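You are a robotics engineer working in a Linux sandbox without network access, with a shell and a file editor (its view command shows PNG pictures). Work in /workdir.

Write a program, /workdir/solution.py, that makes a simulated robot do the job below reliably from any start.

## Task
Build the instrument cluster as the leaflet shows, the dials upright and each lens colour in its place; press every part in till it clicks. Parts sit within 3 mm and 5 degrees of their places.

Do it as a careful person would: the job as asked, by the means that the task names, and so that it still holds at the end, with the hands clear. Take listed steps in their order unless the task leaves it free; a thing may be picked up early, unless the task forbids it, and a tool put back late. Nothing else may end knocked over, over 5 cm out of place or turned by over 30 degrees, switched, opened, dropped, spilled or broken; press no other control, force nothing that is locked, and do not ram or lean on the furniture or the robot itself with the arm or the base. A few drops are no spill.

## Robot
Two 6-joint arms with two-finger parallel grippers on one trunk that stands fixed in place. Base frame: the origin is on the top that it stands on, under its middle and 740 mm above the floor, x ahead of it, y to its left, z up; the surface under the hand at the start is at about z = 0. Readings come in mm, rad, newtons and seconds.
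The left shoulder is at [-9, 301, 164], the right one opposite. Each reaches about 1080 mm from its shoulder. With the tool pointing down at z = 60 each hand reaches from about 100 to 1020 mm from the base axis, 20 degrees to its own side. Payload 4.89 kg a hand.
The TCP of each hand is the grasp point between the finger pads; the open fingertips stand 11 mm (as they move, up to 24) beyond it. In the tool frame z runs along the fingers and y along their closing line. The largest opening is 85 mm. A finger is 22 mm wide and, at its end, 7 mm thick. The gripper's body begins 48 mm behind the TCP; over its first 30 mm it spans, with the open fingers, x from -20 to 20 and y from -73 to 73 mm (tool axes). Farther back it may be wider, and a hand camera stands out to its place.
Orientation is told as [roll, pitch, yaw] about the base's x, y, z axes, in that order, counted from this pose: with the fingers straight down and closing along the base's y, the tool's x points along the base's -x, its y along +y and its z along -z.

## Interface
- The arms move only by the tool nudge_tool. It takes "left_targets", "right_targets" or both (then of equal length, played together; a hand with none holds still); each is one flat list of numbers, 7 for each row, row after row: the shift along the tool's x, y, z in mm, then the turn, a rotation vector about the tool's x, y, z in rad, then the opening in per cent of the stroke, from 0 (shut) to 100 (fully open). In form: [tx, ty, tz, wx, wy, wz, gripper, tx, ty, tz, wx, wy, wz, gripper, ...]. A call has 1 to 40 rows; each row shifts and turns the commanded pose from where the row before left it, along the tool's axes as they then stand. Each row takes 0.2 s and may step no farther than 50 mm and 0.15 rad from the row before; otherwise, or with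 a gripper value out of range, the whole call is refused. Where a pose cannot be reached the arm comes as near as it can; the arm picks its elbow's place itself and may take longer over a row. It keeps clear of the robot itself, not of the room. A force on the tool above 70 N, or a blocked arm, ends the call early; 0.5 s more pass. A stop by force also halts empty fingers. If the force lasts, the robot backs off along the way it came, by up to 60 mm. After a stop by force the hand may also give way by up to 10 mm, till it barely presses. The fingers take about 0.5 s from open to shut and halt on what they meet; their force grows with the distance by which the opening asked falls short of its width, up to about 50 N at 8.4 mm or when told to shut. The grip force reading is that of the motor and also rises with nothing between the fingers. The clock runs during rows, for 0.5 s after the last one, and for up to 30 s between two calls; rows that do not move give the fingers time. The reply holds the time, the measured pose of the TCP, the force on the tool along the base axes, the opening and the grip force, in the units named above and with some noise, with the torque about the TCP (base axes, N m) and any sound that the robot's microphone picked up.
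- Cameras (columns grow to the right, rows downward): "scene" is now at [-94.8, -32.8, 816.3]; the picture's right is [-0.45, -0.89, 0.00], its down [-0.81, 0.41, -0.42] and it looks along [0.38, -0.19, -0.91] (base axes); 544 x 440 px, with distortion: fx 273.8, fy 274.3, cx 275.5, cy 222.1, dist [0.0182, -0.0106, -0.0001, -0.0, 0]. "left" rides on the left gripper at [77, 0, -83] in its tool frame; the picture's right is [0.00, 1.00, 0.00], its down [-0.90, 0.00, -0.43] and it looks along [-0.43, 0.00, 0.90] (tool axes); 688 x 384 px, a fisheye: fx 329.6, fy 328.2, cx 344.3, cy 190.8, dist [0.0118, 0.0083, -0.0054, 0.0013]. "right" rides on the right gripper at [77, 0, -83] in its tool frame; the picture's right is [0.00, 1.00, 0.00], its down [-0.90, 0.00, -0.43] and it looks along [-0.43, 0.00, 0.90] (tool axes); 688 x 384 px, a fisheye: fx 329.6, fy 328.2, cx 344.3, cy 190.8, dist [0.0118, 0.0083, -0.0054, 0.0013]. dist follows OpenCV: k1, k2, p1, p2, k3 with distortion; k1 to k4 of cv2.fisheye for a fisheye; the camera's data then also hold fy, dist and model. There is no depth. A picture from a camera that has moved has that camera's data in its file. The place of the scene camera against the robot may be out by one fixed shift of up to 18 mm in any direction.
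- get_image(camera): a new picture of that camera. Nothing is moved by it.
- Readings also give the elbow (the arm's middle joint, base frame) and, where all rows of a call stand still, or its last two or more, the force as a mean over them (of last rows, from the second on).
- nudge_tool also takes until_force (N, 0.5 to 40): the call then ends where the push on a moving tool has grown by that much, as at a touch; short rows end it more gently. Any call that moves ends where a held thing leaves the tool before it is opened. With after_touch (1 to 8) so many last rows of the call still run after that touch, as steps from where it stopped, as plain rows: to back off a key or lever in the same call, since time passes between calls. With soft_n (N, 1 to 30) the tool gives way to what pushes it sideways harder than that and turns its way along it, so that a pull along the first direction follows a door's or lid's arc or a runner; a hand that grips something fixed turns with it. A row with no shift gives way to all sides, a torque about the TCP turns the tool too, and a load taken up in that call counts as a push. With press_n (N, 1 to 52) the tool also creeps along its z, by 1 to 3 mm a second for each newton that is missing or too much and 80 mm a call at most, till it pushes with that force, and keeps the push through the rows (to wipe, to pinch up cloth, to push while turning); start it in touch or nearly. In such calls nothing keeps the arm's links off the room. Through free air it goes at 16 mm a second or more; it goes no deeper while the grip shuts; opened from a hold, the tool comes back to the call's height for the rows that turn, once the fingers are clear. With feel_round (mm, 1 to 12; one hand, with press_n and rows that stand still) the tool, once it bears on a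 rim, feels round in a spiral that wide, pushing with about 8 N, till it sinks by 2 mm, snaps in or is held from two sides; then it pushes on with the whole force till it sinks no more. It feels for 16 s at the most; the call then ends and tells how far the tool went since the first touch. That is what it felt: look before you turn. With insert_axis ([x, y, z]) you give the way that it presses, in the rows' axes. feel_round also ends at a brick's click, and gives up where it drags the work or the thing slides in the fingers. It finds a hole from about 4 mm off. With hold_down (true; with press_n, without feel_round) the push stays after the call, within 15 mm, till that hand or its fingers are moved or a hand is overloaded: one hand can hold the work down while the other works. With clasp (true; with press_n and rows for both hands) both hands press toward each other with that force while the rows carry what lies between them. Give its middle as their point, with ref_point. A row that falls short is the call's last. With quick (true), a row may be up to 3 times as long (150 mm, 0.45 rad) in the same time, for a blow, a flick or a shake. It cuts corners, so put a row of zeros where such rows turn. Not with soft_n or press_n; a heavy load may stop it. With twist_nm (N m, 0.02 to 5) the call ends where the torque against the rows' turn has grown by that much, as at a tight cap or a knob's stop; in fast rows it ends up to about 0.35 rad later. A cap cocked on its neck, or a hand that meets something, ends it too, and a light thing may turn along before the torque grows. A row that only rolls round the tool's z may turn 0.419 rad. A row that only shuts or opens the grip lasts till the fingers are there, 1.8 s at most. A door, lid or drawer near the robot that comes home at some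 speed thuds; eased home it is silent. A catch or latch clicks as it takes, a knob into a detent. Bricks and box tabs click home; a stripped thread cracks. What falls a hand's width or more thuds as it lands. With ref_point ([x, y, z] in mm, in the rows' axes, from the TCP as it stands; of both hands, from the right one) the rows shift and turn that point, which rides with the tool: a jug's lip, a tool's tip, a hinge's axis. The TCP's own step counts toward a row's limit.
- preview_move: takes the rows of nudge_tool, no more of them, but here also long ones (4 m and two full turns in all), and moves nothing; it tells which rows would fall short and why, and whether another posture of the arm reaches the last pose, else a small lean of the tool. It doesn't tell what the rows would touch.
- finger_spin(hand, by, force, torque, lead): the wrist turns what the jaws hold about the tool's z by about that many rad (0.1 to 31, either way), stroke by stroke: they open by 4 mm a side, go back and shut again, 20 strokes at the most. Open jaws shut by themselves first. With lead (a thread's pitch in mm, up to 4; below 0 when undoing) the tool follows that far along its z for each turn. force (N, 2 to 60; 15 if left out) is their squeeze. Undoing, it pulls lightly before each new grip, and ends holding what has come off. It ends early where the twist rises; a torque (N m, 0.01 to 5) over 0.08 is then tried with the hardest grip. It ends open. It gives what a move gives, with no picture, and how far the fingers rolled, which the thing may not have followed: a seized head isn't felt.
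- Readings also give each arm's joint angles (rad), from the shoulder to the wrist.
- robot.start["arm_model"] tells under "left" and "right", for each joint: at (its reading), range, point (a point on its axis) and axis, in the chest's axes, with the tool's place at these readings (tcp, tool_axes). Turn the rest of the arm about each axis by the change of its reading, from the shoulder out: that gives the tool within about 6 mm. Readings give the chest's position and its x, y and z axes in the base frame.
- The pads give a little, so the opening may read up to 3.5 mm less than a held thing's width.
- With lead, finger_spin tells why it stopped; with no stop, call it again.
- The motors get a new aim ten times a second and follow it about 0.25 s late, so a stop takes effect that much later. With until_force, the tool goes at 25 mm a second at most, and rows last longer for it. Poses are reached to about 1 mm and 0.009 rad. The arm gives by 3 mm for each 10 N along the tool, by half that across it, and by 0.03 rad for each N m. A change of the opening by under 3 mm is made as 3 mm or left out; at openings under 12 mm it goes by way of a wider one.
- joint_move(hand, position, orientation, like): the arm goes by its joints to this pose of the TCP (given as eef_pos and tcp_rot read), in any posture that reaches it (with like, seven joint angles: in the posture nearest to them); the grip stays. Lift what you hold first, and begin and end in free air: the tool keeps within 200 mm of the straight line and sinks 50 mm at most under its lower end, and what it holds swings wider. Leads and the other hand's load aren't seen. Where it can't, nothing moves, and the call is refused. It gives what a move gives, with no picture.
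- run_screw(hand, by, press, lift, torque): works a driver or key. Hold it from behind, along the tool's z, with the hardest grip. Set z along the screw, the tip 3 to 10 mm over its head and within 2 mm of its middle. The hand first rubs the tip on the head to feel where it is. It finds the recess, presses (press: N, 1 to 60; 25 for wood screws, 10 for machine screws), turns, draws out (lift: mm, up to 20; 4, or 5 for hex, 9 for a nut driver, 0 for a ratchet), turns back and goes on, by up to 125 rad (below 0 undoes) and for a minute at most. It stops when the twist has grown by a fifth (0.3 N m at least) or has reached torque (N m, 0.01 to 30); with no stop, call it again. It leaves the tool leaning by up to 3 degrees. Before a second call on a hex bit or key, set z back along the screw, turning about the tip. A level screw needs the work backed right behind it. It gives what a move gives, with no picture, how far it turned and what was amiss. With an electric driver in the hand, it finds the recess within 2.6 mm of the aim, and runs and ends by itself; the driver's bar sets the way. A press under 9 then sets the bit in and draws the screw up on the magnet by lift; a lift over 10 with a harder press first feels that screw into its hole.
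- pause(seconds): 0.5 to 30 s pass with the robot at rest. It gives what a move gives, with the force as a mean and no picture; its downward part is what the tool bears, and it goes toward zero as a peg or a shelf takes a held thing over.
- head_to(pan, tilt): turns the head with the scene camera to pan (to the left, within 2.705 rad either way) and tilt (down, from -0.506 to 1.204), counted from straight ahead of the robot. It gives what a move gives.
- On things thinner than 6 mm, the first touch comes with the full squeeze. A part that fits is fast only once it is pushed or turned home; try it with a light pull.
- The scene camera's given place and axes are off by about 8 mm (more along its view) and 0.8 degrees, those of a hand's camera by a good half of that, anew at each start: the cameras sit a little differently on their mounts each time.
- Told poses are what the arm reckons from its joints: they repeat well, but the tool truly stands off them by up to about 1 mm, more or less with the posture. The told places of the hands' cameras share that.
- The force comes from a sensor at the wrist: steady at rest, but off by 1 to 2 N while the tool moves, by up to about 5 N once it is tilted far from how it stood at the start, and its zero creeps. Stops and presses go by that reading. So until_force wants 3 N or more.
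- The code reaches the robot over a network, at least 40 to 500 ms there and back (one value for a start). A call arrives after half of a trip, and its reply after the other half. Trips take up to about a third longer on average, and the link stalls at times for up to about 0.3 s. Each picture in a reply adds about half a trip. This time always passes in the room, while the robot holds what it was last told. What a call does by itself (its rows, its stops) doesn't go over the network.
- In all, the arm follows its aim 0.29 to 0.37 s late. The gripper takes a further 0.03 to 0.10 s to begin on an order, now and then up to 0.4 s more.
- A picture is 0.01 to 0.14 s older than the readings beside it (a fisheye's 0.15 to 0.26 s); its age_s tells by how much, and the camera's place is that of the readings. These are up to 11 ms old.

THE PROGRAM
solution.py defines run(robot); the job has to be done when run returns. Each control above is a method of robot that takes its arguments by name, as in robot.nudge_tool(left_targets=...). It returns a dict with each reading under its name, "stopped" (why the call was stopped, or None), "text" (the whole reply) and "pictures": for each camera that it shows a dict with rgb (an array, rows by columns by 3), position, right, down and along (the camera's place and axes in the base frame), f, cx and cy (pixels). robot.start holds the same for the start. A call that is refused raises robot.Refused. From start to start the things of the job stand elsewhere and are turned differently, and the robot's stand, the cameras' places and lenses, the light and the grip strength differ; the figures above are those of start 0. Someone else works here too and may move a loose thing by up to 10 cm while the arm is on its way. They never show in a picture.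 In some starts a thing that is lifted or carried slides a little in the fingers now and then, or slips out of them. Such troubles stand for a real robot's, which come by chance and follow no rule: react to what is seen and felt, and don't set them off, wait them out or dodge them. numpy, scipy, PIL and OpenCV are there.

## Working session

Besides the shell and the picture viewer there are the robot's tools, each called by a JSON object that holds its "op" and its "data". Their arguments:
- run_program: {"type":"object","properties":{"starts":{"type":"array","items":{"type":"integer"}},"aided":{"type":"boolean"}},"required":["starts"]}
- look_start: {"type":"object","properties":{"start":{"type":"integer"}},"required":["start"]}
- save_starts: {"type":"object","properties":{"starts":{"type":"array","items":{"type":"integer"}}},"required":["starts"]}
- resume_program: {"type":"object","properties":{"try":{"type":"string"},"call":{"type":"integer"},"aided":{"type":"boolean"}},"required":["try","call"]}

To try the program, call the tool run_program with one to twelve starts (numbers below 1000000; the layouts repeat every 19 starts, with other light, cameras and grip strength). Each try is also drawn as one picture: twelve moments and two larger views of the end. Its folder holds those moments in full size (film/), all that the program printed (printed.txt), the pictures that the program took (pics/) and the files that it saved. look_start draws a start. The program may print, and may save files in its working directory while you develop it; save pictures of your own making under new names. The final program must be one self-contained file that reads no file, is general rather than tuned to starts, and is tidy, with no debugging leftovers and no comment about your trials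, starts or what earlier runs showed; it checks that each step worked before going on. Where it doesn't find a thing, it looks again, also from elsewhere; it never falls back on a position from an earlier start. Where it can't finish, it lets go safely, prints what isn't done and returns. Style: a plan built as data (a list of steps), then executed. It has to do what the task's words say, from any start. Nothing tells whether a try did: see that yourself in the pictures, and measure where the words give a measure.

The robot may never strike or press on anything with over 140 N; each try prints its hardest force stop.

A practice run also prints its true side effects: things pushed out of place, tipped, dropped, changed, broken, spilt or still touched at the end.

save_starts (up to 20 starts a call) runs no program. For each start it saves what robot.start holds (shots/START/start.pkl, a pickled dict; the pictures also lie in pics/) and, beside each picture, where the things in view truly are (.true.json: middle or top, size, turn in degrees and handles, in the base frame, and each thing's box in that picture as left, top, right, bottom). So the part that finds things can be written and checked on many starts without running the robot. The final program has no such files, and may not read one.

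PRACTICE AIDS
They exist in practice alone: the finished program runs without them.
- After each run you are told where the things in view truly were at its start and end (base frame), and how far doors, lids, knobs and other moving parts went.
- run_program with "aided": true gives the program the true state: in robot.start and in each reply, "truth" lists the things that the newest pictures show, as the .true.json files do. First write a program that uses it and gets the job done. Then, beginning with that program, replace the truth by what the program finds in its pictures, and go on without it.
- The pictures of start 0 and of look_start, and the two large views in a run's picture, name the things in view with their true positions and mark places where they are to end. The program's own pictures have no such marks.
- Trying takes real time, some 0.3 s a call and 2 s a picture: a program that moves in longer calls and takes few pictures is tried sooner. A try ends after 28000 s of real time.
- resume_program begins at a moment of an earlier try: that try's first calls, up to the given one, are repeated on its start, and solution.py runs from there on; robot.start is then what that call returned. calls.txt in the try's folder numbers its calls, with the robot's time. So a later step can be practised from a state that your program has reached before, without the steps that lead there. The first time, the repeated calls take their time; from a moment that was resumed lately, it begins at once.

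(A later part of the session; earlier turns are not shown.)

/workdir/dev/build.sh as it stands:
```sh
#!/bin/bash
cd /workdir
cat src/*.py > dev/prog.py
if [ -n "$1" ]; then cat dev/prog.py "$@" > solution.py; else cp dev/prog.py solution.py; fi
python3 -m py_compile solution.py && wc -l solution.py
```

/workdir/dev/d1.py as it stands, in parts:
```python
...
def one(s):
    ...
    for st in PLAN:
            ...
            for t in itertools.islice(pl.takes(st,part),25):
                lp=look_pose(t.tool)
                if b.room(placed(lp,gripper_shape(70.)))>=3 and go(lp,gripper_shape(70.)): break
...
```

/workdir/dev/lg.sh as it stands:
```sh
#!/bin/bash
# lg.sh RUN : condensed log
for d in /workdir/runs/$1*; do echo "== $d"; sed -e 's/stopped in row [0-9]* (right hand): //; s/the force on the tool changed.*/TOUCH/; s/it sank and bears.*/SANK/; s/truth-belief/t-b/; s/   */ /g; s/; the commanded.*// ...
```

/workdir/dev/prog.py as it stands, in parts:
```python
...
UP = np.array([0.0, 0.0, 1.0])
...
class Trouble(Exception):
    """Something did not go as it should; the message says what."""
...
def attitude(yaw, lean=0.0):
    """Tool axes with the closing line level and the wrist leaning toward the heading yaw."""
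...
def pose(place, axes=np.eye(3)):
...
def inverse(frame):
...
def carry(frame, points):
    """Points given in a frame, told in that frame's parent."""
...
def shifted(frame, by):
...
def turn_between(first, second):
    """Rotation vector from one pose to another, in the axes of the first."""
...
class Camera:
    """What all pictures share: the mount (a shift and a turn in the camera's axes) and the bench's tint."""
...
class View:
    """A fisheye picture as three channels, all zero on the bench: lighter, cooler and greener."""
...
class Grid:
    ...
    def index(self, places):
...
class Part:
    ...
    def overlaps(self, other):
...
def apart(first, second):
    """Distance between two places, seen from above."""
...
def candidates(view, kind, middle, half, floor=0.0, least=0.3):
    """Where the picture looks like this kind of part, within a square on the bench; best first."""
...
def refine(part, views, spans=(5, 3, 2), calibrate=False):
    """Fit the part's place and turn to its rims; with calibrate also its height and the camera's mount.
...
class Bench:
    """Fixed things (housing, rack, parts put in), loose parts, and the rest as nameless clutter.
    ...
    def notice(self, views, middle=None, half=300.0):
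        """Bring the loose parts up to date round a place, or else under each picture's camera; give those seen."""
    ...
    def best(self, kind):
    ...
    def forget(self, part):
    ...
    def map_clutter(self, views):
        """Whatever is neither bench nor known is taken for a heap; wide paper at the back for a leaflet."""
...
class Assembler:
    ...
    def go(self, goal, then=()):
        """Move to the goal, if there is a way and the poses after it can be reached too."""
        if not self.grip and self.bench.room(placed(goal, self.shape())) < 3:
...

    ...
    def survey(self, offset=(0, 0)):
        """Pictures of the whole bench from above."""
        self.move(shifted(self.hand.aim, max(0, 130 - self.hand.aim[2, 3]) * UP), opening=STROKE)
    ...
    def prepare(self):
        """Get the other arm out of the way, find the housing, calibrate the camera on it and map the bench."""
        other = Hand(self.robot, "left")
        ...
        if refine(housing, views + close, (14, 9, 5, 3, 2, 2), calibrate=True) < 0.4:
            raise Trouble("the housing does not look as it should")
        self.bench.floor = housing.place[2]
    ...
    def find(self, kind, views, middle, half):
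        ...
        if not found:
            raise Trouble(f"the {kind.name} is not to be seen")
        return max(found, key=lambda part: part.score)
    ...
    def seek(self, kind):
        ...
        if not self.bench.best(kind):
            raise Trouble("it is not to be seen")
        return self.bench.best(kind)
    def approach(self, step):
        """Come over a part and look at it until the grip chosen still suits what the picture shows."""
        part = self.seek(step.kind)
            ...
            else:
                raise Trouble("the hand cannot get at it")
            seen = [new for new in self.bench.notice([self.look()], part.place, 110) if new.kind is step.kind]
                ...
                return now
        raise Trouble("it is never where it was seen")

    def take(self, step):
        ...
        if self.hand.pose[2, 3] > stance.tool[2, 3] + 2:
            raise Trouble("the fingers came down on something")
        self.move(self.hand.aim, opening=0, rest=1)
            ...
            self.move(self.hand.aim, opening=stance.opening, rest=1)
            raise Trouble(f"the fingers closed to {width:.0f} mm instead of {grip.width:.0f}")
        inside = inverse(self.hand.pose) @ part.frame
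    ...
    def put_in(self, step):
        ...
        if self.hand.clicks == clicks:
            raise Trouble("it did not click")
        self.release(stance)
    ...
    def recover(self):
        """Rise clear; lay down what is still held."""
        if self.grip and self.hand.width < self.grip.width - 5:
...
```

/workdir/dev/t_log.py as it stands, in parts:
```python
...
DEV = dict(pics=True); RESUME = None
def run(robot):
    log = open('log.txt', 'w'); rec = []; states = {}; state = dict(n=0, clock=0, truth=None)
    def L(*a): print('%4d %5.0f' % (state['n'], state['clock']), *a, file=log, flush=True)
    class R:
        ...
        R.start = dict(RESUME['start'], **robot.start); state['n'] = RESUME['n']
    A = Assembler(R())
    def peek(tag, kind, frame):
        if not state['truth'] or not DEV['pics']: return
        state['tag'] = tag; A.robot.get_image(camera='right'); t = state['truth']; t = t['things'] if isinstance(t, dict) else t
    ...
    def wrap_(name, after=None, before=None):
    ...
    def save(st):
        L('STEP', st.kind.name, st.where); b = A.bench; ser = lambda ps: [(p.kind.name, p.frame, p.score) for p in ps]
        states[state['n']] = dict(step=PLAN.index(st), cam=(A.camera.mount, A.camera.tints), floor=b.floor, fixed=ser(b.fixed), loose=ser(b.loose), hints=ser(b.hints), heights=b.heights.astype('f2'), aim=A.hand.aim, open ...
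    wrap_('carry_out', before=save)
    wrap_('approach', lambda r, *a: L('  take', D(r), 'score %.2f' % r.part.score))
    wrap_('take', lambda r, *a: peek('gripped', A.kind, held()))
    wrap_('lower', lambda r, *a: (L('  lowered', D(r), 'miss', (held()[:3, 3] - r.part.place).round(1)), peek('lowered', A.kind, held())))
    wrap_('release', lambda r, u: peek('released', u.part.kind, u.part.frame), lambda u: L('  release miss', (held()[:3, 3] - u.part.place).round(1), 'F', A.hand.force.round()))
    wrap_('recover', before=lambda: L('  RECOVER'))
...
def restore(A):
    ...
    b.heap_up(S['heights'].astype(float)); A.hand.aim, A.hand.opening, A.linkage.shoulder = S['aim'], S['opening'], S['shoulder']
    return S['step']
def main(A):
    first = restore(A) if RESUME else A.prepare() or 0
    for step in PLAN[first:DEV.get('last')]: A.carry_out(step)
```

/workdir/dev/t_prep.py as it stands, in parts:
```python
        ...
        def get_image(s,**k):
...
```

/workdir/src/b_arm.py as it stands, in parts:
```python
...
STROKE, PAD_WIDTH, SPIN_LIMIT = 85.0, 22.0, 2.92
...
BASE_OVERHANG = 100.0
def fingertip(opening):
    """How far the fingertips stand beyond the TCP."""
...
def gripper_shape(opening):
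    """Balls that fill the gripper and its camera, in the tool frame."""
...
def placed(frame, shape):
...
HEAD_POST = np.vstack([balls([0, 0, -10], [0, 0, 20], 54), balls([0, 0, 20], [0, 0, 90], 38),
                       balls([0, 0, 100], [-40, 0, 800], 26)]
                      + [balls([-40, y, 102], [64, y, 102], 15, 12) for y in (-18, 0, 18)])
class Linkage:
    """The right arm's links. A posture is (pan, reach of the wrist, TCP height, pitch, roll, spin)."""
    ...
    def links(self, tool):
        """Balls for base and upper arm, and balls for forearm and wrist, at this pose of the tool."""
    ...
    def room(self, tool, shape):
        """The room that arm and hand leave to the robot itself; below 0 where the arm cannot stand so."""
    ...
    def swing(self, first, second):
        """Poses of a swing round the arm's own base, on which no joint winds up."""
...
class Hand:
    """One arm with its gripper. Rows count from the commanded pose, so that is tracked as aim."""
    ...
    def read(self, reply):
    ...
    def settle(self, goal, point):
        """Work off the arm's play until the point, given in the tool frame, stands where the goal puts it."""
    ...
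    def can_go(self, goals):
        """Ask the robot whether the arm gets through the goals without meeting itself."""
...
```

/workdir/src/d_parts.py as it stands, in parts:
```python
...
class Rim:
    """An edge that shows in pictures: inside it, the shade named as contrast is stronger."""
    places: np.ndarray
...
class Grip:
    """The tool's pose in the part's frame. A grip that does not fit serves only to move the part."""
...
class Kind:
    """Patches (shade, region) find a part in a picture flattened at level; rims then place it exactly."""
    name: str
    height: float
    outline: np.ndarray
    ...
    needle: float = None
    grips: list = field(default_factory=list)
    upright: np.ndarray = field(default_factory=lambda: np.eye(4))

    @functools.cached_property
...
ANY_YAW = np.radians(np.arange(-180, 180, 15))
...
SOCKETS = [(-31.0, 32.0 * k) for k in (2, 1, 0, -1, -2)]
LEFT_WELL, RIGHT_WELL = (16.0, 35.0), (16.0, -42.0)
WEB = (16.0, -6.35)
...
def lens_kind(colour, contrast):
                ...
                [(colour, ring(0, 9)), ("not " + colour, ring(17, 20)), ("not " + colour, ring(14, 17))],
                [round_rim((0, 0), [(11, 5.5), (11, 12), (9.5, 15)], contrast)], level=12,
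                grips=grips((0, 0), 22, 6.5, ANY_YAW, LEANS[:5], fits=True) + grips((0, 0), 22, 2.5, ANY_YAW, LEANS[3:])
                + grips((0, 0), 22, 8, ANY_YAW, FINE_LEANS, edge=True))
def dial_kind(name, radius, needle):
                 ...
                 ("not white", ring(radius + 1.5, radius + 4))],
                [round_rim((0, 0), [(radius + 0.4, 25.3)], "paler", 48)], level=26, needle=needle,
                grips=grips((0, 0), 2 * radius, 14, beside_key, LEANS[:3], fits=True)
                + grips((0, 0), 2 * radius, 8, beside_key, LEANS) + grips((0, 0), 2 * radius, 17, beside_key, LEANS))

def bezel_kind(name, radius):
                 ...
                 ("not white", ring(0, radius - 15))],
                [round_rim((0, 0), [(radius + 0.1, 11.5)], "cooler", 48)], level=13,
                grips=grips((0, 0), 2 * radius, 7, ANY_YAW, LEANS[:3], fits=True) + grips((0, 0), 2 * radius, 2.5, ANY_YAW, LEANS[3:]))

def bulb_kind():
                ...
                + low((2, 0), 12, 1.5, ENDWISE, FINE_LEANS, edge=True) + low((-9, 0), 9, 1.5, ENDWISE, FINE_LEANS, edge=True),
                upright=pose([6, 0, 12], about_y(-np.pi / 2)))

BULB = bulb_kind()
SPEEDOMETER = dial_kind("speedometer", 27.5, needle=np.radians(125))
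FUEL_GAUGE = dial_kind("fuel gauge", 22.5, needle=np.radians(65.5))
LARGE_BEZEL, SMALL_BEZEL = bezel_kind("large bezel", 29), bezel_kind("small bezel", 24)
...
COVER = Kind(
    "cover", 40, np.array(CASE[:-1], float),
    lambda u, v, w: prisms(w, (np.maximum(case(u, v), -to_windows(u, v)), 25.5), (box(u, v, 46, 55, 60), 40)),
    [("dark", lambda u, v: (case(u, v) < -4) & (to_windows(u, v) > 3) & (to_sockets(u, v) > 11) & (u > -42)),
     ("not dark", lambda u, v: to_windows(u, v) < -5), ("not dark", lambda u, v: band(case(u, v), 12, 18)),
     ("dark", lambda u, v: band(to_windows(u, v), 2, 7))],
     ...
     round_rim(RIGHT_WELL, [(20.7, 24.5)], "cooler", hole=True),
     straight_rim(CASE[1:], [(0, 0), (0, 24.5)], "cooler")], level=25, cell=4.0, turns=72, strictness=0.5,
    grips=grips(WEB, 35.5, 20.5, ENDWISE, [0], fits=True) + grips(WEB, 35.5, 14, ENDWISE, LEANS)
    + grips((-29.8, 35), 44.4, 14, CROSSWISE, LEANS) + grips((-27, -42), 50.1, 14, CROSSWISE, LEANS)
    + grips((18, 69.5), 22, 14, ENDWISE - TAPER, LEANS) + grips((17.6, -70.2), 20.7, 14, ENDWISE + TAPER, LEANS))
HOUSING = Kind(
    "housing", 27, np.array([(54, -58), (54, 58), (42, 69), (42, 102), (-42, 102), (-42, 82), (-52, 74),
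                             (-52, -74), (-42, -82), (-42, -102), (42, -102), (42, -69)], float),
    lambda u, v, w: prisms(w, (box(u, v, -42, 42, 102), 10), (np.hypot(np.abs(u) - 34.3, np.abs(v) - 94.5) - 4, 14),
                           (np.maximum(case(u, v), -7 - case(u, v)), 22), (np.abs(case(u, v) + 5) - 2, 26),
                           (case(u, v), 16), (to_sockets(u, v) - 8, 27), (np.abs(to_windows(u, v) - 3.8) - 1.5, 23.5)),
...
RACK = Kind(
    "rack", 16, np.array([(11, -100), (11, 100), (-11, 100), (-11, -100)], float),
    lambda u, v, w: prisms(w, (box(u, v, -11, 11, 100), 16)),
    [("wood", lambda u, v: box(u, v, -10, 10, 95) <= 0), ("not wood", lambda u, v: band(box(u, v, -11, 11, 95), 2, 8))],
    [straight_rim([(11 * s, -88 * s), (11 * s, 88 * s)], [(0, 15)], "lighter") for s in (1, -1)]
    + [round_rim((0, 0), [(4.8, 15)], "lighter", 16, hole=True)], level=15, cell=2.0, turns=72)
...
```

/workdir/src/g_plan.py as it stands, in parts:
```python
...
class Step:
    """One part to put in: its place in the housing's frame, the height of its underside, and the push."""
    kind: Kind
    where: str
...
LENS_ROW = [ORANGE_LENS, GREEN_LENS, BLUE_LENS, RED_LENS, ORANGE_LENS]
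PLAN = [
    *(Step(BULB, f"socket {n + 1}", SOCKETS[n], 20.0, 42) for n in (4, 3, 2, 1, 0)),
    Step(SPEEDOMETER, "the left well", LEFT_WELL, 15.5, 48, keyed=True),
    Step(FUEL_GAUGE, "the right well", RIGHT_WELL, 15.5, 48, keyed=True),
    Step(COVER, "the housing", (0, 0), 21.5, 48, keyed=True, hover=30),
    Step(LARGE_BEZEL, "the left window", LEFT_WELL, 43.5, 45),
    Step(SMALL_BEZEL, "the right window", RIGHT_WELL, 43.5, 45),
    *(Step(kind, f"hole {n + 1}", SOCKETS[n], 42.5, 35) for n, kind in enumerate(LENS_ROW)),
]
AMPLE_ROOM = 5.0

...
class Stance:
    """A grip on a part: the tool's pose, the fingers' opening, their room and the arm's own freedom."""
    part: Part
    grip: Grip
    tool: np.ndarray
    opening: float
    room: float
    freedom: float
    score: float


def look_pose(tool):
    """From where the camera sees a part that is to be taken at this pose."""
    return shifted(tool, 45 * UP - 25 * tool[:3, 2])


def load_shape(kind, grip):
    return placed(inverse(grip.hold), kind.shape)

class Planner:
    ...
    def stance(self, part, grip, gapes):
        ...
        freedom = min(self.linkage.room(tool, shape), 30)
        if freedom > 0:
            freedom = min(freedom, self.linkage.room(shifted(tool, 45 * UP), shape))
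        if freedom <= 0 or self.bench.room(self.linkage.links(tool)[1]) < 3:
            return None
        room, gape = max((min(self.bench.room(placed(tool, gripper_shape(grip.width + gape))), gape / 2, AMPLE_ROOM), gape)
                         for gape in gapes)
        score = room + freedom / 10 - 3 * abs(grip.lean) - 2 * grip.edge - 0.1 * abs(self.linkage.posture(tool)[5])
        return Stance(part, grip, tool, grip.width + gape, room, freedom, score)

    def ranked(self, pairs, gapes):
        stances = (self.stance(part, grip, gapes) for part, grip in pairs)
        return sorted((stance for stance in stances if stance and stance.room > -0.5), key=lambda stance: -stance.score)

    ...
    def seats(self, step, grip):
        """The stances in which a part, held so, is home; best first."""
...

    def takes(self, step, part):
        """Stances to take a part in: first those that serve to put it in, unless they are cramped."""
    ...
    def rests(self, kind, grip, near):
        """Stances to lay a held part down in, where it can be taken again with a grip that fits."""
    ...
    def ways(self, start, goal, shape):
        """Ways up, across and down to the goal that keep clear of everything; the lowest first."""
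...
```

View /workdir/pics/a.png

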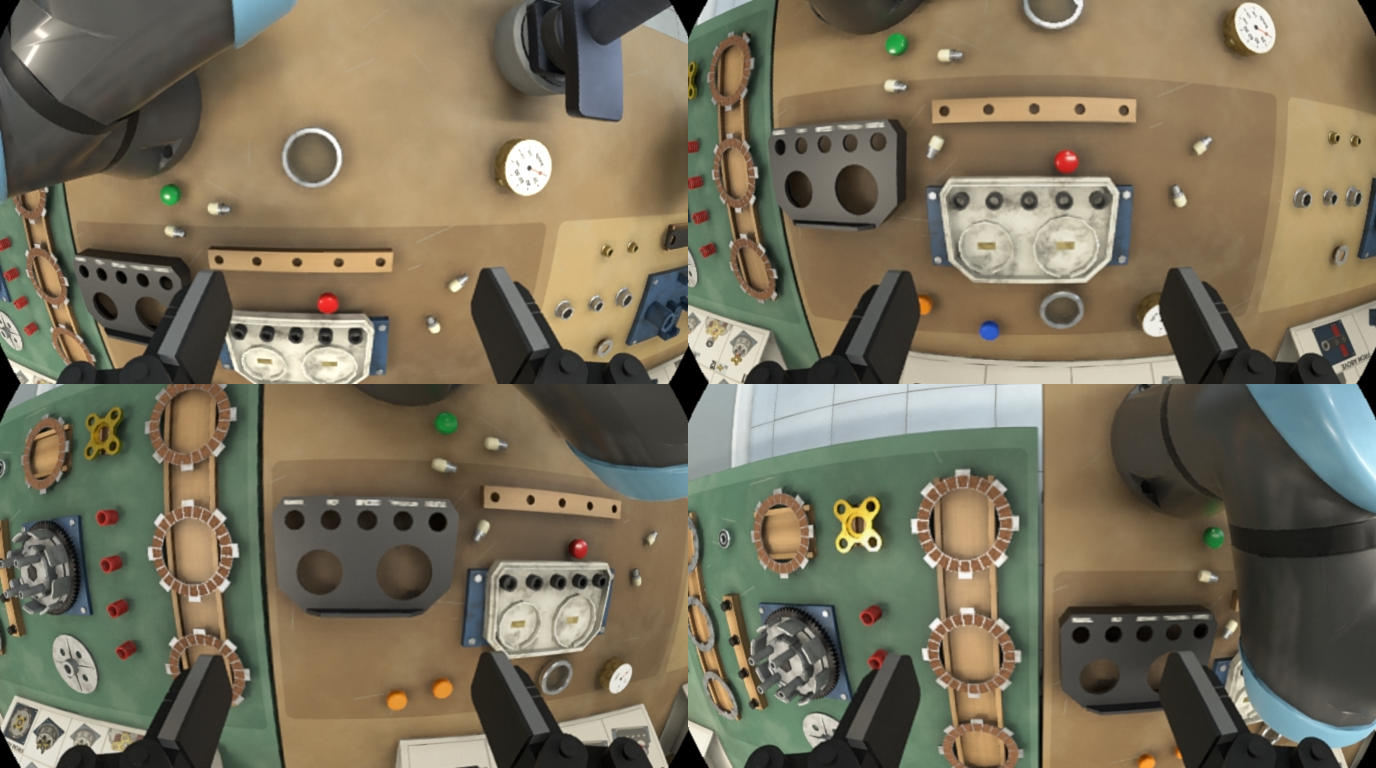

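```bash
cd /workdir && python3 - <<'P'
def sub(f,a,b,n=1):
    s=open(f).read(); assert s.count(a)>=1,(f,a); open(f,'w').write(s.replace(a,b,n))
g='src/g_plan.py'
sub(g,'''    """One part to put in: its place in the housing's frame, the height of its underside, and the push."""
    kind: Kind''','''    """One part to put in: the leaflet's picture, the place in the housing's frame, the underside's height, the push."""
    picture: int
    kind: Kind''')
s=open(g).read(); a=s.index('PLAN = ['); b=s.index('AMPLE_ROOM')
open(g,'w').write(s[:a]+'''PLAN = [
    *(Step(1, BULB, f"socket {n + 1}", SOCKETS[n], 20.0, 42) for n in (4, 3, 2, 1, 0)),
    Step(2, SPEEDOMETER, "the left well", LEFT_WELL, 15.5, 48, keyed=True),
    Step(2, FUEL_GAUGE, "the right well", RIGHT_WELL, 15.5, 48, keyed=True),
    Step(3, COVER, "the housing", (0, 0), 21.5, 48, keyed=True, hover=30),
    Step(4, LARGE_BEZEL, "the left window", LEFT_WELL, 43.5, 45),
    Step(4, SMALL_BEZEL, "the right window", RIGHT_WELL, 43.5, 45),
    *(Step(5, LENS_ROW[n], f"hole {n + 1}", SOCKETS[n], 42.5, 35) for n in (1, 3, 0, 2, 4)),
]
'''+s[b:])
sub(g,'''    """A grip on a part: the tool's pose, the fingers' opening, their room and the arm's own freedom."""
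    part: Part
    grip: Grip
    tool: np.ndarray
''','''    """A grip on a part: the tool's pose, its way up, the fingers' opening, their room and the arm's own freedom."""
    part: Part
    grip: Grip
    tool: np.ndarray
    way_up: np.ndarray
''')
sub(g,'''    score: float


def look_pose(tool):
    """From where the camera sees a part that is to be taken at this pose."""
    return shifted(tool, 45 * UP - 25 * tool[:3, 2])
''','''    score: float

    def above(self, height):
        return shifted(self.tool, height * self.way_up)

    @property
    def lookout(self):
        """From where the camera sees the part."""
        return shifted(self.above(45), -25 * self.tool[:3, 2])
''')
sub(g,'''        if freedom > 0:
            freedom = min(freedom, self.linkage.room(shifted(tool, 45 * UP), shape))
        if freedom <= 0 or self.bench.room(self.linkage.links(tool)[1]) < 3:
            return None
''','''        if freedom <= 0 or self.bench.room(self.linkage.links(tool)[1]) < 3:
            return None
        for way_up in (UP, tool[:3, 2] / tool[2, 2]):
            higher = self.linkage.room(shifted(tool, 45 * way_up), shape)
            if higher > min(freedom - 1, 10):
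                break
        freedom = min(freedom, higher)
        if freedom <= 0:
            return None
''')
sub(g,'Stance(part, grip, tool, grip.width + gape','Stance(part, grip, tool, way_up, grip.width + gape')
sub(g,'''    def takes(self, step, part):''','''    def presses(self, part):
        """Stances with the fingertips on top of a part that stands in its place."""
        frame, (point, opening) = part.frame, part.kind.press
        top = carry(frame, point)
        tools = (pose(top - fingertip(opening) * axes[:, 2], axes) for axes in map(attitude, ANY_YAW))
        return self.ranked([(part, Grip(inverse(frame) @ tool, opening, 0.0, False)) for tool in tools], (0,), -3.0)

    def takes(self, step, part):''')
sub(g,'''    def ranked(self, pairs, gapes):''','''    def ranked(self, pairs, gapes, least=-0.5):''')
sub(g,'stance.room > -0.5)','stance.room > least)')
d='src/d_parts.py'
sub(d,'''    """Patches (shade, region) find a part in a picture flattened at level; rims then place it exactly."""''',
'''    """Patches (shade, region) find a part in a picture flattened at level; rims then place it exactly.

    Press gives the point on which the fingertips push it home, and their opening."""''')
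sub(d,'''    grips: list = field(default_factory=list)
''','''    grips: list = field(default_factory=list)
    press: tuple = None
''')
sub(d,'''contrast)], level=12,
''','''contrast)], level=12, press=((0, 0, 16), 0),
''')
sub(d,'''level=26, needle=needle,
''','''level=26, needle=needle,
                press=((0, 0, 26), 2 * radius - 18),
''')
sub(d,'''"cooler", 48)], level=13,
''','''"cooler", 48)], level=13, press=((0, 0, 14), 2 * radius - 12),
''')
sub(d,'''                upright=pose([6''','''                press=((12, 0, 6), 0), upright=pose([6''')
sub(d,'''turns=72, strictness=0.5,
''','''turns=72, strictness=0.5,
    press=((*WEB, 25), 0),
''')
sub('dev/d1.py','look_pose(t.tool)','t.lookout')
P
cat > src/h_work.py <<'E'
# ---------------------------------------------------------------------------------------------
# Doing the work
# ---------------------------------------------------------------------------------------------

CAMERA_PLACE, CAMERA_AXIS = np.array([77.0, 0.0, -83.0]), np.array([-0.43, 0.0, 0.903])
SURVEY = [(420, -480), (420, -250), (420, -20), (240, 0), (120, -10), (90, -200), (240, -250), (240, -480), (130, -570)]
SURVEY_SHIFTS = [(0, 0), (30, 50), (-20, -40)]
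HOUSING_LOOKS = [(0, 0.1, 230), (0, 0.45, 180), (0.8, 0.6, 210), (1.57, 0, 190), (1.2, 0.3, 200),
                 (0, -0.15, 200), (-0.8, 0.6, 210), (-1.57, 0, 190), (-1.2, 0.3, 200)]
TRIES = 7
HARDEST_PUSH = 52


def aimed(camera_place, axes):
    return pose(camera_place - axes @ CAMERA_PLACE, axes)


class Assembler:
    def __init__(self, robot):
        self.robot, self.hand, self.linkage = robot, Hand(robot, "right"), Linkage(robot.start)
        self.camera, self.bench = Camera(), Bench()
        self.planner = Planner(self.linkage, self.bench)
        self.kind = self.grip = None
        self.done, self.surveys_left = {}, []

    # Moving and looking

    def shape(self):
        if self.grip:
            return np.vstack([gripper_shape(self.grip.width), load_shape(self.kind, self.grip)])
        return gripper_shape(self.hand.opening)

    def move(self, *goals, **options):
        if not self.hand.move(*goals, **options):
            raise Trouble(self.hand.stopped)

    def go(self, goal, then=()):
        """Move to the goal, if there is a way and the poses after it can be reached too."""
        if not self.grip and self.bench.room(placed(goal, self.shape())) < 3:
            return False
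        for way in itertools.islice(self.planner.ways(self.hand.aim, goal, self.shape()), 3):
            if self.hand.can_go([*way, *then]):
                self.move(*way, rest=1)
                return True
        return False

    def touch(self, by):
        """Move slowly until something resists."""
        self.hand.move(shifted(self.hand.aim, by), step=3, until_force=5)

    def push(self, force, **options):
        self.hand.move(self.hand.aim, rest=9, press_n=force, insert_axis=[*map(float, -self.hand.aim[2, :3])], **options)

    def ease_off(self):
        self.hand.move(self.hand.pose, step=3)

    def look(self):
        self.move(self.hand.aim)
        tool = self.hand.pose
        shape = np.vstack([*self.linkage.links(tool), HEAD_POST, placed(tool, gripper_shape(round(self.hand.width)))])
        return View(self.robot.get_image(camera="right")["pictures"]["right"], tool, self.camera, shape)

    def survey(self, shift):
        """Pictures of the whole bench from above."""
        self.move(shifted(self.hand.aim, max(0, 130 - self.hand.aim[2, 3]) * UP), opening=STROKE)
        views = []
        for place in SURVEY:
            way = self.linkage.swing(self.hand.aim, aimed(np.r_[np.add(place, shift), 330], attitude(0, 0.25)))
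            if self.hand.can_go(way):
                self.move(*way, rest=1)
                views.append(self.look())
        return views

    def prepare(self):
        """Get the other arm out of the way, find the housing, calibrate the camera on it and map the bench."""
        other = Hand(self.robot, "left")
        other.move(shifted(other.pose, max(0, 330 - other.pose[2, 3]) * UP), pose([400, 400, 330], attitude(0)))
        views = self.survey(SURVEY_SHIFTS[0])
        housing = self.find(HOUSING, views, np.array([320.0, -280.0]), 200)
        self.bench.fixed = [housing]
        refine(housing, views, (8, 5))
        self.bench.map_clutter(views)
        close = []
        for yaw, lean, distance in HOUSING_LOOKS:
            axes = attitude(yaw, lean)
            if self.go(aimed(housing.place + 15 * UP - distance * axes @ CAMERA_AXIS, axes)):
                close.append(self.look())
        if refine(housing, views + close, (14, 9, 5, 3, 2, 2), calibrate=True) < 0.4:
            raise Trouble("the housing does not look as it should")
        self.bench.floor = housing.place[2]
        self.bench.fixed.append(self.find(RACK, views, housing.place - [110, 0, 0], 80))
        refine(self.bench.fixed[1], views)
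        self.bench.notice(views)
        self.bench.map_clutter(views + close)

    def find(self, kind, views, middle, half):
        nearest = sorted(views, key=lambda view: apart(view.place, middle))[:4]
        found = [part for view in nearest for part in candidates(view, kind, middle, half, self.bench.floor, 0.2)]
        if not found:
            raise Trouble(f"the {kind.name} is not to be seen")
        return max(found, key=lambda part: part.score)

    # Taking a part

    def seek(self, kind):
        while not self.bench.best(kind):
            if not self.surveys_left:
                raise Trouble("it is not to be seen")
            self.bench.notice(self.survey(self.surveys_left.pop(0)))
        return self.bench.best(kind)

    def approach(self, step):
        """Come over a part and look at it until the grip chosen still suits what the picture shows."""
        part = self.seek(step.kind)
        for _ in range(4):
            self.hand.opening = 70.0
            for stance in itertools.islice(self.planner.takes(step, part), 25):
                if self.go(stance.lookout, then=[stance.above(40), stance.tool]):
                    break
            else:
                self.bench.forget(part)
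                raise Trouble("the hand cannot get at it")
            seen = [new for new in self.bench.notice([self.look()], part.place, 110) if new.kind is step.kind]
            if not any(new.overlaps(part) for new in seen):
                self.bench.forget(part)
                part = min(seen, key=lambda new: apart(new.place, part.place)) if seen else self.seek(step.kind)
                continue
            part = next(new for new in seen if new.overlaps(part))
            now = self.planner.stance(part, stance.grip, (5, 8, 14))
            if now and now.room > min(stance.room - 1, 2) and np.linalg.norm(turn_between(now.tool, stance.tool)) < 0.3:
                return now
        raise Trouble("it is never where it was seen")

    def take(self, step):
        stance = self.approach(step)
        part, grip = stance.part, stance.grip
        above = stance.above(part.kind.height + 8)
        self.move(stance.above(45), opening=stance.opening)
        self.move(above, rest=1)
        self.hand.settle(above, inverse(grip.hold)[:3, 3])
        self.touch((stance.tool[2, 3] - self.hand.pose[2, 3]) * stance.way_up)
        if self.hand.pose[2, 3] > stance.tool[2, 3] + 2:
            raise Trouble("the fingers came down on something")
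        self.move(self.hand.aim, opening=0, rest=1)
        width = self.hand.width
        if abs(width - grip.width) > 2.5:
            self.move(self.hand.aim, opening=stance.opening, rest=1)
            self.move(stance.above(30), step=10)
            raise Trouble(f"the fingers closed to {width:.0f} mm instead of {grip.width:.0f}")
        inside = inverse(self.hand.pose) @ part.frame
        inside[1, 3] = inverse(grip.hold)[1, 3]
        self.kind, self.grip = part.kind, Grip(inverse(inside), grip.width, grip.lean, grip.fits)
        self.bench.forget(part)
        self.draw_clear()

    def draw_clear(self):
        """Draw the load from under the overhang of the arm's base before it is lifted."""
        outward = (placed(self.hand.aim, self.shape())[:, :3] - self.linkage.shoulder) * [1, 1, 0]
        distances = np.linalg.norm(outward, axis=1)
        lacking = BASE_OVERHANG + 6 - distances.min()
        if lacking > 0:
            raised = shifted(self.hand.aim, 2 * UP)
            self.move(raised, shifted(raised, lacking * outward[distances.argmin()] / distances.min()), step=8)

    # Putting it down or in

    def lower(self, stances, hover):
        """Go over the first of the stances that can be reached, and down till something touches."""
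        for stance in itertools.islice(stances, 12):
            above = shifted(stance.tool, hover * UP)
            if self.go(above, then=[stance.tool]):
                self.hand.settle(above, inverse(stance.grip.hold)[:3, 3])
                self.touch(-(hover + 4) * UP)
                if self.grip and self.hand.width < self.grip.width - 5:
                    raise Trouble("it slipped out of the fingers")
                return stance
        raise Trouble("the hand cannot get there")

    def release(self, stance):
        self.move(self.hand.aim, opening=stance.opening, rest=1)
        self.kind = self.grip = None
        self.move(shifted(self.hand.aim, 25 * UP), step=10)

    def lay_down(self):
        stance = self.lower(self.planner.rests(self.kind, self.grip, self.hand.aim[:3, 3]), 12)
        self.release(stance)
        self.bench.loose.append(stance.part)

    def put_in(self, step):
        """Feel the held part into its place and push; give the part as it stands, and whether it clicked."""
        clicks = self.hand.clicks
        stance = self.lower(self.planner.seats(step, self.grip), step.hover)
        self.push(step.push, feel_round=4)
        if self.hand.clicks == clicks:
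            self.push(HARDEST_PUSH)
        self.ease_off()
        if self.hand.clicks == clicks and self.hand.pose[2, 3] > stance.tool[2, 3] + 3:
            raise Trouble("it does not enter")
        self.release(stance)
        self.bench.fixed.append(stance.part)
        return stance.part, self.hand.clicks > clicks

    def press_home(self, part):
        """Push a part that stands in its place with the fingertips; tell whether it is home then."""
        clicks = self.hand.clicks
        self.move(self.hand.aim, opening=part.kind.press[1], rest=1)
        stance = self.lower(self.planner.presses(part), 14)
        self.push(HARDEST_PUSH)
        self.move(shifted(self.hand.pose, 4 * UP), step=3, rest=1)
        self.touch(-8 * UP)
        proud = self.hand.pose[2, 3] - stance.tool[2, 3]
        self.move(shifted(self.hand.aim, 25 * UP), step=10)
        return self.hand.clicks > clicks or abs(proud) < 1.2

    def recover(self):
        """Rise clear; lay down what is still held."""
        if self.grip and self.hand.width < self.grip.width - 5:
            self.kind = self.grip = None
        self.hand.move(shifted(self.hand.aim, 30 * UP), step=10)
        if self.grip:
            self.lay_down()

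    def fit(self, step):
        self.take(step)
        if not self.grip.fits:
            return self.lay_down()
        pops = self.hand.pops
        part, clicked = self.put_in(step)
        if (not clicked or self.hand.pops > pops) and not self.press_home(part):
            self.bench.fixed.remove(part)
            raise Trouble("it did not click")
        self.done[step] = part
        if self.hand.pops > pops:
            for other, neighbour in list(self.done.items())[:-1]:
                if other.picture == step.picture and not self.press_home(neighbour):
                    self.bench.fixed.remove(self.done.pop(other))

    def carry_out(self, step):
        self.surveys_left = list(SURVEY_SHIFTS)
        for _ in range(TRIES):
            try:
                self.recover() if self.grip else self.fit(step)
            except Trouble as trouble:
                print(f"The {step.kind.name} for {step.where}: {trouble}.")
                self.recover()
            if step in self.done:
                return
        raise Trouble(f"the {step.kind.name} would not go into {step.where}")

    def withdraw(self):
        """Let go of what is still held, as low as it will go, and take the hand clear."""
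        if self.grip:
            self.touch(-self.hand.aim[2, 3] * UP)
            self.hand.move(self.hand.aim, opening=self.grip.width + 8, rest=1)
        self.hand.move(shifted(self.hand.aim, max(0, 180 - self.hand.aim[2, 3]) * UP))


def run(robot):
    assembler = Assembler(robot)
    try:
        assembler.prepare()
        while len(assembler.done) < len(PLAN):
            assembler.carry_out(next(step for step in PLAN if step not in assembler.done))
    except (Trouble, robot.Refused) as trouble:
        print(f"Stopped: {trouble}.")
    assembler.withdraw()
    for step in PLAN:
        if step not in assembler.done:
            print(f"Not done: the {step.kind.name} is not in {step.where}.")
E
python3 - <<'P'
f='/workdir/dev/t_log.py'; s=open(f).read()
s=s.replace("def run(robot):\n    log =","plain_run = run\ndef run(robot):\n    log =")
s=s.replace("""    wrap_('lower', lambda r, *a: (L('  lowered', D(r), 'miss', (held()[:3, 3] - r.part.place).round(1)), peek('lowered', A.kind, held())))""",
"""    wrap_('lower', lambda r, *a: L('  lowered', D(r), 'miss', (A.hand.pose[:3, 3] - r.tool[:3, 3]).round(1)))
    wrap_('press_home', lambda r, p: L('  PRESS_HOME', p.kind.name, r))""")
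s=s.replace("wrap_('take', lambda r, *a: peek('gripped', A.kind, held()))","wrap_('take', lambda r, *a: (L('  gripped', A.hand.width), DEV.get('all') and peek('gripped', A.kind, held())))")
s=s.replace("lambda r, u: peek('released', u.part.kind, u.part.frame)","lambda r, u: DEV.get('all') and peek('released', u.part.kind, u.part.frame)")
s=s.replace("heights=b.heights.astype('f2'),","done=[(PLAN.index(k), b.fixed.index(p)) for k, p in A.done.items()], heights=b.heights.astype('f2'),")
s=s.replace("    return S['step']\n","    A.done = {PLAN[k]: b.fixed[i] for k, i in S['done']}\n")
s=s[:s.index("def main(A):")]+'''def main(A):
    global Assembler
    if RESUME: restore(A); A.prepare = lambda: None
    del PLAN[DEV.get('last', 99):]
    Assembler = lambda robot: A
    plain_run(A.robot)
'''
s=s.replace("    A = Assembler(R())\n","    A = Assembler(R())\n    import builtins; globals()['print'] = lambda *a, file=None, flush=True: builtins.print(*a, file=file, flush=True) or file or L('  SAY', *a)\n")
open(f,'w').write(s)
P
dev/build.sh dev/t_log.py && cd dev && python3 d1.py 45 52
```

```text
1380 solution.py
52 6 bulF(r1.7) bulF bulF bulF bulF spe fue covF larF smaF gre red ora blu ora
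45 8 bulF bulF bul bulF bulF spe fue cov lar sma greF redF ora blu ora
```

{"op": "run_program", "data": {"starts": [64,81], "aided": true}}

```text
start 64: the program ran to its end; ended at 671 s after 371 calls; force stops 0; side effects: none; picture: runs/026_start64/film.png
truly, at the start (base frame, mm): warning bulb middle [254.0, -77.0, 6.0], turned -51.0 degrees; warning bulb middle [257.0, -347.0, 6.0], turned 150.0 degrees; warning bulb middle [307.0, -102.0, 6.0], turned 29.0 degrees; warning bulb middle [169.0, -329.0, 6.0], turned -93.0 degrees; warning bulb middle [195.0, -386.0, 6.0], turned -102.0 degrees; speedometer middle [125.0, -21.0, 13.0], turned -143.0 degrees; fuel gauge middle [444.0, -109.0, 13.0], turned -24.0 degrees; cluster cover middle [280.0, -462.0, 20.0], turned -91.0 degrees; large bezel middle [118.0, -232.0, 7.0], turned -43.0 degrees; small bezel middle [432.0, -221.0, 7.0], turned -81.0 degrees; orange lens middle [442.0, -425.0, 8.0], turned -49.0 degrees; green lens middle [153.0, -384.0, 8.0], turned -134.0 degrees; blue lens middle [461.0, -301.0, 8.0], turned 42.0 degrees; red lens middle [272.0, -220.0, 8.0], turned -39.0 degrees; orange lens middle [429.0, -375.0, 8.0], turned 27.0 degrees; leaflet middle [608.0, -210.0, 133.0], turned -92.0 degrees
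truly, at the end (base frame, mm): warning bulb middle [307.0, -223.0, 32.0], turned 58.0 degrees; warning bulb middle [257.0, -347.0, 6.0], turned 150.0 degrees; warning bulb middle [307.0, -287.0, 32.0], turned 56.0 degrees; warning bulb middle [307.0, -319.0, 32.0], turned 58.0 degrees; warning bulb middle [307.0, -255.0, 32.0], turned 59.0 degrees; speedometer middle [125.0, -21.0, 13.0], turned -143.0 degrees; fuel gauge middle [444.0, -109.0, 13.0], turned -24.0 degrees; cluster cover middle [280.0, -462.0, 20.0], turned -91.0 degrees; large bezel middle [118.0, -232.0, 7.0], turned -43.0 degrees; small bezel middle [432.0, -221.0, 7.0], turned -81.0 degrees; orange lens middle [442.0, -425.0, 8.0], turned -49.0 degrees; green lens middle [153.0, -384.0, 8.0], turned -134.0 degrees; blue lens middle [461.0, -301.0, 8.0], turned 42.0 degrees; red lens middle [272.0, -220.0, 8.0], turned -39.0 degrees; orange lens middle [429.0, -375.0, 8.0], turned 27.0 degrees; leaflet middle [607.0, 335.0, 133.0], turned -90.0 degrees
The bulb for socket 4: the fingers closed to 12 mm instead of 9.
The bulb for socket 3: the fingers closed to 12 mm instead of 9.
The bulb for socket 3: stopped in row 14 (right hand): the arm was blocked (arm near the robot's body); the commanded pose is now the measured one.
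The bulb for socket 1: the fingers closed to 12 mm instead of 9.
The bulb for socket 1: the fingers closed to 12 mm instead of 9.
The bulb for socket 1: the fingers closed to 12 mm instead of 9.
The bulb for socket 1: the fingers closed to 12 mm instead of 9.
The bulb for socket 1: the fingers closed to 12 mm instead of 9.
The bulb for socket 1: the fingers closed to 12 mm instead of 9.
The bulb for socket 1: the fingers closed to 12 mm instead of 9.
Stopped: the bulb would not go into socket 1.
Not done: the bulb is not in socket 1.
Not done: the speedometer is not in the left well.
Not done: the fuel gauge is not in the right well.
Not done: the cover is not in the housing.
Not done: the large bezel is not in the left window.
Not done: the small bezel is not in the right window.
Not done: the green lens is not in hole 2.
Not done: the red lens is not in hole 4.
Not done: the orange lens is not in hole 1.
Not done: the blue lens is not in hole 3.
Not done: the orange lens is not in hole 5.
calls 371 clock 670.5 cpu 47

start 81: the program ran to its end; ended at 757 s after 395 calls; force stops 0; side effects: none; picture: runs/026_start81/film.png
truly, at the start (base frame, mm): warning bulb middle [414.0, -70.0, 6.0], turned 108.0 degrees; warning bulb middle [200.0, -293.0, 6.0], turned 103.0 degrees; warning bulb middle [244.0, -69.0, 6.0], turned -20.0 degrees; warning bulb middle [427.0, -136.0, 6.0], turned 33.0 degrees; warning bulb middle [195.0, -477.0, 6.0], turned -141.0 degrees; speedometer middle [221.0, -164.0, 13.0], turned -164.0 degrees; fuel gauge middle [257.0, -268.0, 13.0], turned 158.0 degrees; cluster cover middle [282.0, -522.0, 20.0], turned -92.0 degrees; large bezel middle [345.0, -162.0, 7.0], turned 82.0 degrees; small bezel middle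 [426.0, -242.0, 7.0], turned 54.0 degrees; orange lens middle [284.0, -170.0, 8.0], turned -77.0 degrees; green lens middle [379.0, -434.0, 8.0], turned -113.0 degrees; blue lens middle [155.0, -308.0, 8.0], turned 48.0 degrees; red lens middle [497.0, -506.0, 8.0], turned 18.0 degrees; orange lens middle [434.0, -432.0, 8.0], turned -36.0 degrees; leaflet middle [607.0, -258.0, 133.0], turned -90.0 degrees
truly, at the end (base frame, mm): warning bulb middle [307.0, -369.0, 32.0], turned 59.0 degrees; warning bulb middle [307.0, -273.0, 32.0], turned 59.0 degrees; warning bulb middle [307.0, -337.0, 32.0], turned 60.0 degrees; warning bulb middle [307.0, -241.0, 32.0], turned 44.0 degrees; warning bulb middle [307.0, -305.0, 32.0], turned 60.0 degrees; speedometer middle [356.0, -270.0, 29.0], turned -91.0 degrees; fuel gauge middle [257.0, -268.0, 13.0], turned 158.0 degrees; cluster cover middle [282.0, -522.0, 20.0], turned -92.0 degrees; large bezel middle [345.0, -162.0, 7.0], turned 82.0 degrees; small bezel middle [426.0, -242.0, 7.0], turned 54.0 degrees; orange lens middle [284.0, -170.0, 8.0], turned -77.0 degrees; green lens middle [379.0, -434.0, 8.0], turned -113.0 degrees; blue lens middle [155.0, -308.0, 8.0], turned 48.0 degrees; red lens middle [497.0, -506.0, 8.0], turned 18.0 degrees; orange lens middle [434.0, -432.0, 8.0], turned -36.0 degrees; crash bar tube middle [353.0, 435.0, 17.0], turned -90.0 degrees
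The speedometer for the left well: stopped in row 8 (right hand): the held thing left the tool; the commanded pose is now the measured one.
The speedometer for the left well: it is not to be seen.
The speedometer for the left well: it is not to be seen.
The speedometer for the left well: it is not to be seen.
The speedometer for the left well: it is not to be seen.
The speedometer for the left well: it is not to be seen.
The speedometer for the left well: it is not to be seen.
Stopped: the speedometer would not go into the left well.
Not done: the speedometer is not in the left well.
Not done: the fuel gauge is not in the right well.
Not done: the cover is not in the housing.
Not done: the large bezel is not in the left window.
Not done: the small bezel is not in the right window.
Not done: the green lens is not in hole 2.
Not done: the red lens is not in hole 4.
Not done: the orange lens is not in hole 1.
Not done: the blue lens is not in hole 3.
Not done: the orange lens is not in hole 5.
calls 395 clock 756.6 cpu 101
```

```bash
cd /workdir; dev/lg.sh 026_start64 | grep -v "release miss" | head -75; dev/lg.sh 026_start81 | tail -32 | head -20; cat runs/026_start81/calls.txt | sed -n '290,312p' | cut -c1-200
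```

```text
== /workdir/runs/026_start64
 1 4 SURVEY
 74 106 STEP bulb socket 5
 75 106 preview: right hand would fall short: row 21, 22 (row 21: the arm would meet the robot's body; short by 12.0 mm and 0.0 rad; no clear postu
 76 106 preview: right hand would fall short: row 21, 22 (row 21: the arm would meet the robot's body; short by 12.0 mm and 0.0 rad; no clear postu
   (6 previews)
 84 138 take at [ 168.5 -330.1 0.5] az-2 lean0.80 w24 fit0 edge0 room5.0 free17 score 0.99
 94 156 gripped 23.9
 103 172 {'until_force': 5} [186. -90.3 26.9] F [0. 2. 2.] w 23.9 [] TOUCH
 103 172 lowered at [ 180. -100. 0.5] az60 lean0.80 w24 fit0 edge0 room5.0 free30 miss [ 0.3 -0.2 -0.2]
 109 182 take at [ 180.7 -100.7 0.5] az-31 lean1.05 w12 fit1 edge0 room4.0 free30 score 0.76
 119 200 gripped 12.0
 125 213 {'until_force': 5} [ 316.1 -303.9 54.3] F [0. 2. 3.] w 12.0 [] TOUCH
 125 213 lowered at [ 304.3 -324.2 32.5] az-119 lean1.05 w12 fit1 edge0 room4.0 free30 miss [0.6 0.2 1.5]
 126 221 {'press_n': 42, 'feel_round': 4} [ 316.9 -302.5 51.3] F [0. 1. 2.] w 12.0 ['heard: snap'] SANK
 129 226 STEP bulb socket 4
 130 226 preview: right hand would fall short: row 25, 26 (row 25: the arm would meet the robot's body; short by 12.0 mm and 0.0 rad; no clear postu
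 131 226 preview: right hand would fall short: row 25, 26 (row 25: the arm would meet the robot's body; short by 11.0 mm and 0.0 rad; no clear postu
   (3 previews)
 136 235 take at [ 256.9 -346.5 0.5] az-30 lean0.23 w9 fit0 edge1 room4.0 free24 score 0.82
 146 253 SAY The bulb for socket 4: the fingers closed to 12 mm instead of 9.
 146 253 RECOVER
 151 261 take at [ 307.4 -101.8 0.5] az27 lean1.05 w12 fit1 edge0 room5.0 free30 score 0.84
 155 269 gripped 12.0
 158 278 {'until_force': 5} [ 316.2 -272.1 58.8] F [-0. 1. 0.] w 12.0 [] TOUCH
 158 278 lowered at [ 304.3 -292.2 32.5] az-120 lean1.05 w12 fit1 edge0 room3.9 free30 miss [0.5 0.4 5.4]
 159 296 {'press_n': 42, 'feel_round': 4} [ 316.2 -270.7 53.8] F [ 6. -11. 8.] w 12.0 [] 
 160 299 {'press_n': 52} [ 317.6 -269.5 46.3] F [ 1. -13. 50.] w 12.0 ['heard: snap'] 
 163 305 STEP bulb socket 3
 164 305 preview: right hand would fall short: row 27 (row 27: the arm would meet the robot's body; short by 21.0 mm and 0.0 rad; no clear posture r
 165 305 preview: right hand would fall short: row 27 (row 27: the arm would meet the robot's body; short by 23.0 mm and 0.0 rad; no clear posture r
   (6 previews)
 173 316 take at [ 256.8 -346.5 0.5] az-30 lean0.30 w9 fit0 edge1 room2.5 free30 score 0.94
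 181 330 SAY The bulb for socket 3: the fingers closed to 12 mm instead of 9.
 181 330 RECOVER
 184 336 {} [ 240.1 -368.5 91.2] F [-1. 0. -0.] w 70.4 [] the arm was blocked (arm near the robot's body)
 184 336 SAY The bulb for socket 3: the arm was blocked (arm near the robot's body)
 184 336 RECOVER
 186 338 preview: right hand would fall short: row 3, 4, 5, 6, 7, 8, 9, 10, 11, 12, 13, 14 (row 3: the arm would meet the robot's body; short by 3.0
 187 338 preview: right hand would fall short: row 3, 4, 5, 6, 7, 8, 9, 10, 11, 12, 13, 14 (row 3: the arm would meet the robot's body; short by 3.0
   (3 previews)
 192 345 take at [ 195. -386.1 0.5] az-11 lean0.60 w24 fit0 edge0 room5.0 free16 score 0.94
 202 363 gripped 23.9
 210 378 {'until_force': 5} [183.8 -93.6 28.3] F [-0. 1. 2.] w 23.9 [] TOUCH
 210 378 lowered at [ 180. -100. 0.5] az60 lean0.60 w24 fit0 edge0 room5.0 free30 miss [-0.1 -0.4 -0.3]
 216 388 take at [ 179.9 -100.6 0.5] az-31 lean1.05 w12 fit1 edge0 room4.0 free30 score 0.79
 226 405 gripped 12.0
 229 414 {'until_force': 5} [ 315.2 -239.8 54.5] F [-0. 1. 2.] w 12.0 [] TOUCH
 229 414 lowered at [ 304.3 -260.2 32.5] az-119 lean1.05 w12 fit1 edge0 room4.6 free30 miss [-0.3 0.7 0.9]
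 230 422 {'press_n': 42, 'feel_round': 4} [ 316.6 -238.5 51.5] F [0. 1. 3.] w 12.0 ['heard: snap'] SANK
 233 426 STEP bulb socket 2
 237 435 take at [254.4 -77.7 0.5] az38 lean0.00 w24 fit0 edge0 room5.0 free30 score 1.00
 246 451 gripped 23.9
 253 462 {'until_force': 5} [260.4 -80.4 26.2] F [-0. 0. 1.] w 23.9 [] TOUCH
 253 462 lowered at [260. -80. 0.5] az60 lean0.00 w24 fit0 edge0 room5.0 free30 miss [ 0.2 -0.7 0.3]
 259 473 take at [260.5 -81.3 0.5] az-29 lean1.05 w12 fit1 edge0 room5.0 free30 score 0.83
 269 490 gripped 12.0
 272 499 {'until_force': 5} [ 315.7 -208.2 60.4] F [-1. 1. 1.] w 12.0 [] TOUCH
 272 499 lowered at [ 304.3 -228.2 32.5] az-119 lean1.05 w12 fit1 edge0 room3.8 free30 miss [-0. 0.2 6.7]
 273 510 {'press_n': 42, 'feel_round': 4} [ 317.6 -205.2 50.4] F [0. 2. 3.] w 12.0 ['heard: snap'] SANK
 276 514 STEP bulb socket 1
 280 523 take at [ 256.6 -347. 0.5] az-30 lean0.23 w9 fit0 edge1 room4.4 free24 score 0.92
 287 537 SAY The bulb for socket 1: the fingers closed to 12 mm instead of 9.
 287 537 RECOVER
 292 543 take at [ 256.7 -346.9 0.5] az-30 lean0.23 w9 fit0 edge1 room4.2 free24 score 0.87
 301 559 SAY The bulb for socket 1: the fingers closed to 12 mm instead of 9.
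 301 559 RECOVER
 306 565 take at [ 256.6 -346.8 0.5] az-30 lean0.23 w9 fit0 edge1 room4.3 free24 score 0.84
 314 580 SAY The bulb for socket 1: the fingers closed to 12 mm instead of 9.
 314 580 RECOVER
 319 586 take at [ 256.6 -346.9 0.5] az-29 lean0.23 w9 fit0 edge1 room4.4 free24 score 0.97
 326 599 SAY The bulb for socket 1: the fingers closed to 12 mm instead of 9.
 326 599 RECOVER
 331 605 take at [ 256.6 -346.9 0.5] az-30 lean0.23 w9 fit0 edge1 room4.3 free24 score 0.84
 337 617 SAY The bulb for socket 1: the fingers closed to 12 mm instead of 9.
 274 553 lowered at [ 354.4 -269.7 16.7] az0 lean0.00 w37 fit0 edge0 room0.0 free30 miss [0.1 0.3 1.3]
 275 556 {'press_n': 52} [ 354.2 -269.4 65.2] F [-15. -2. 52.] w 36.8 ['heard: snap'] 
 276 558 {} [ 352.1 -269.6 66.4] F [-1. -0. -1.] w 38.0 [] the held thing left the tool
 276 558 SAY The speedometer for the left well: the held thing left the tool
 276 558 RECOVER
 277 559 SURVEY
 314 602 SURVEY
 351 664 SURVEY
 388 726 SAY The speedometer for the left well: it is not to be seen.
 388 726 RECOVER
 389 747 SAY The speedometer for the left well: it is not to be seen.
 389 747 RECOVER
 390 749 SAY The speedometer for the left well: it is not to be seen.
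 390 749 RECOVER
 391 751 SAY The speedometer for the left well: it is not to be seen.
 391 751 RECOVER
 392 752 SAY The speedometer for the left well: it is not to be seen.
 392 752 RECOVER
 393 754 SAY The speedometer for the left well: it is not to be seen.
 393 754 RECOVER
290 575.0 s get_image
291 575.6 s preview_move
292 578.2 s nudge_tool
293 579.3 s nudge_tool
294 579.7 s get_image
295 580.2 s preview_move
296 582.0 s nudge_tool
297 583.1 s nudge_tool
298 583.5 s get_image
299 584.1 s preview_move
300 586.4 s nudge_tool
301 587.6 s nudge_tool
302 587.9 s get_image
303 588.5 s preview_move
304 590.5 s nudge_tool
305 591.7 s nudge_tool
306 592.1 s get_image
307 592.7 s preview_move
308 595.6 s nudge_tool
309 596.9 s nudge_tool
310 597.2 s get_image
311 597.8 s preview_move
312 600.3 s nudge_tool
```

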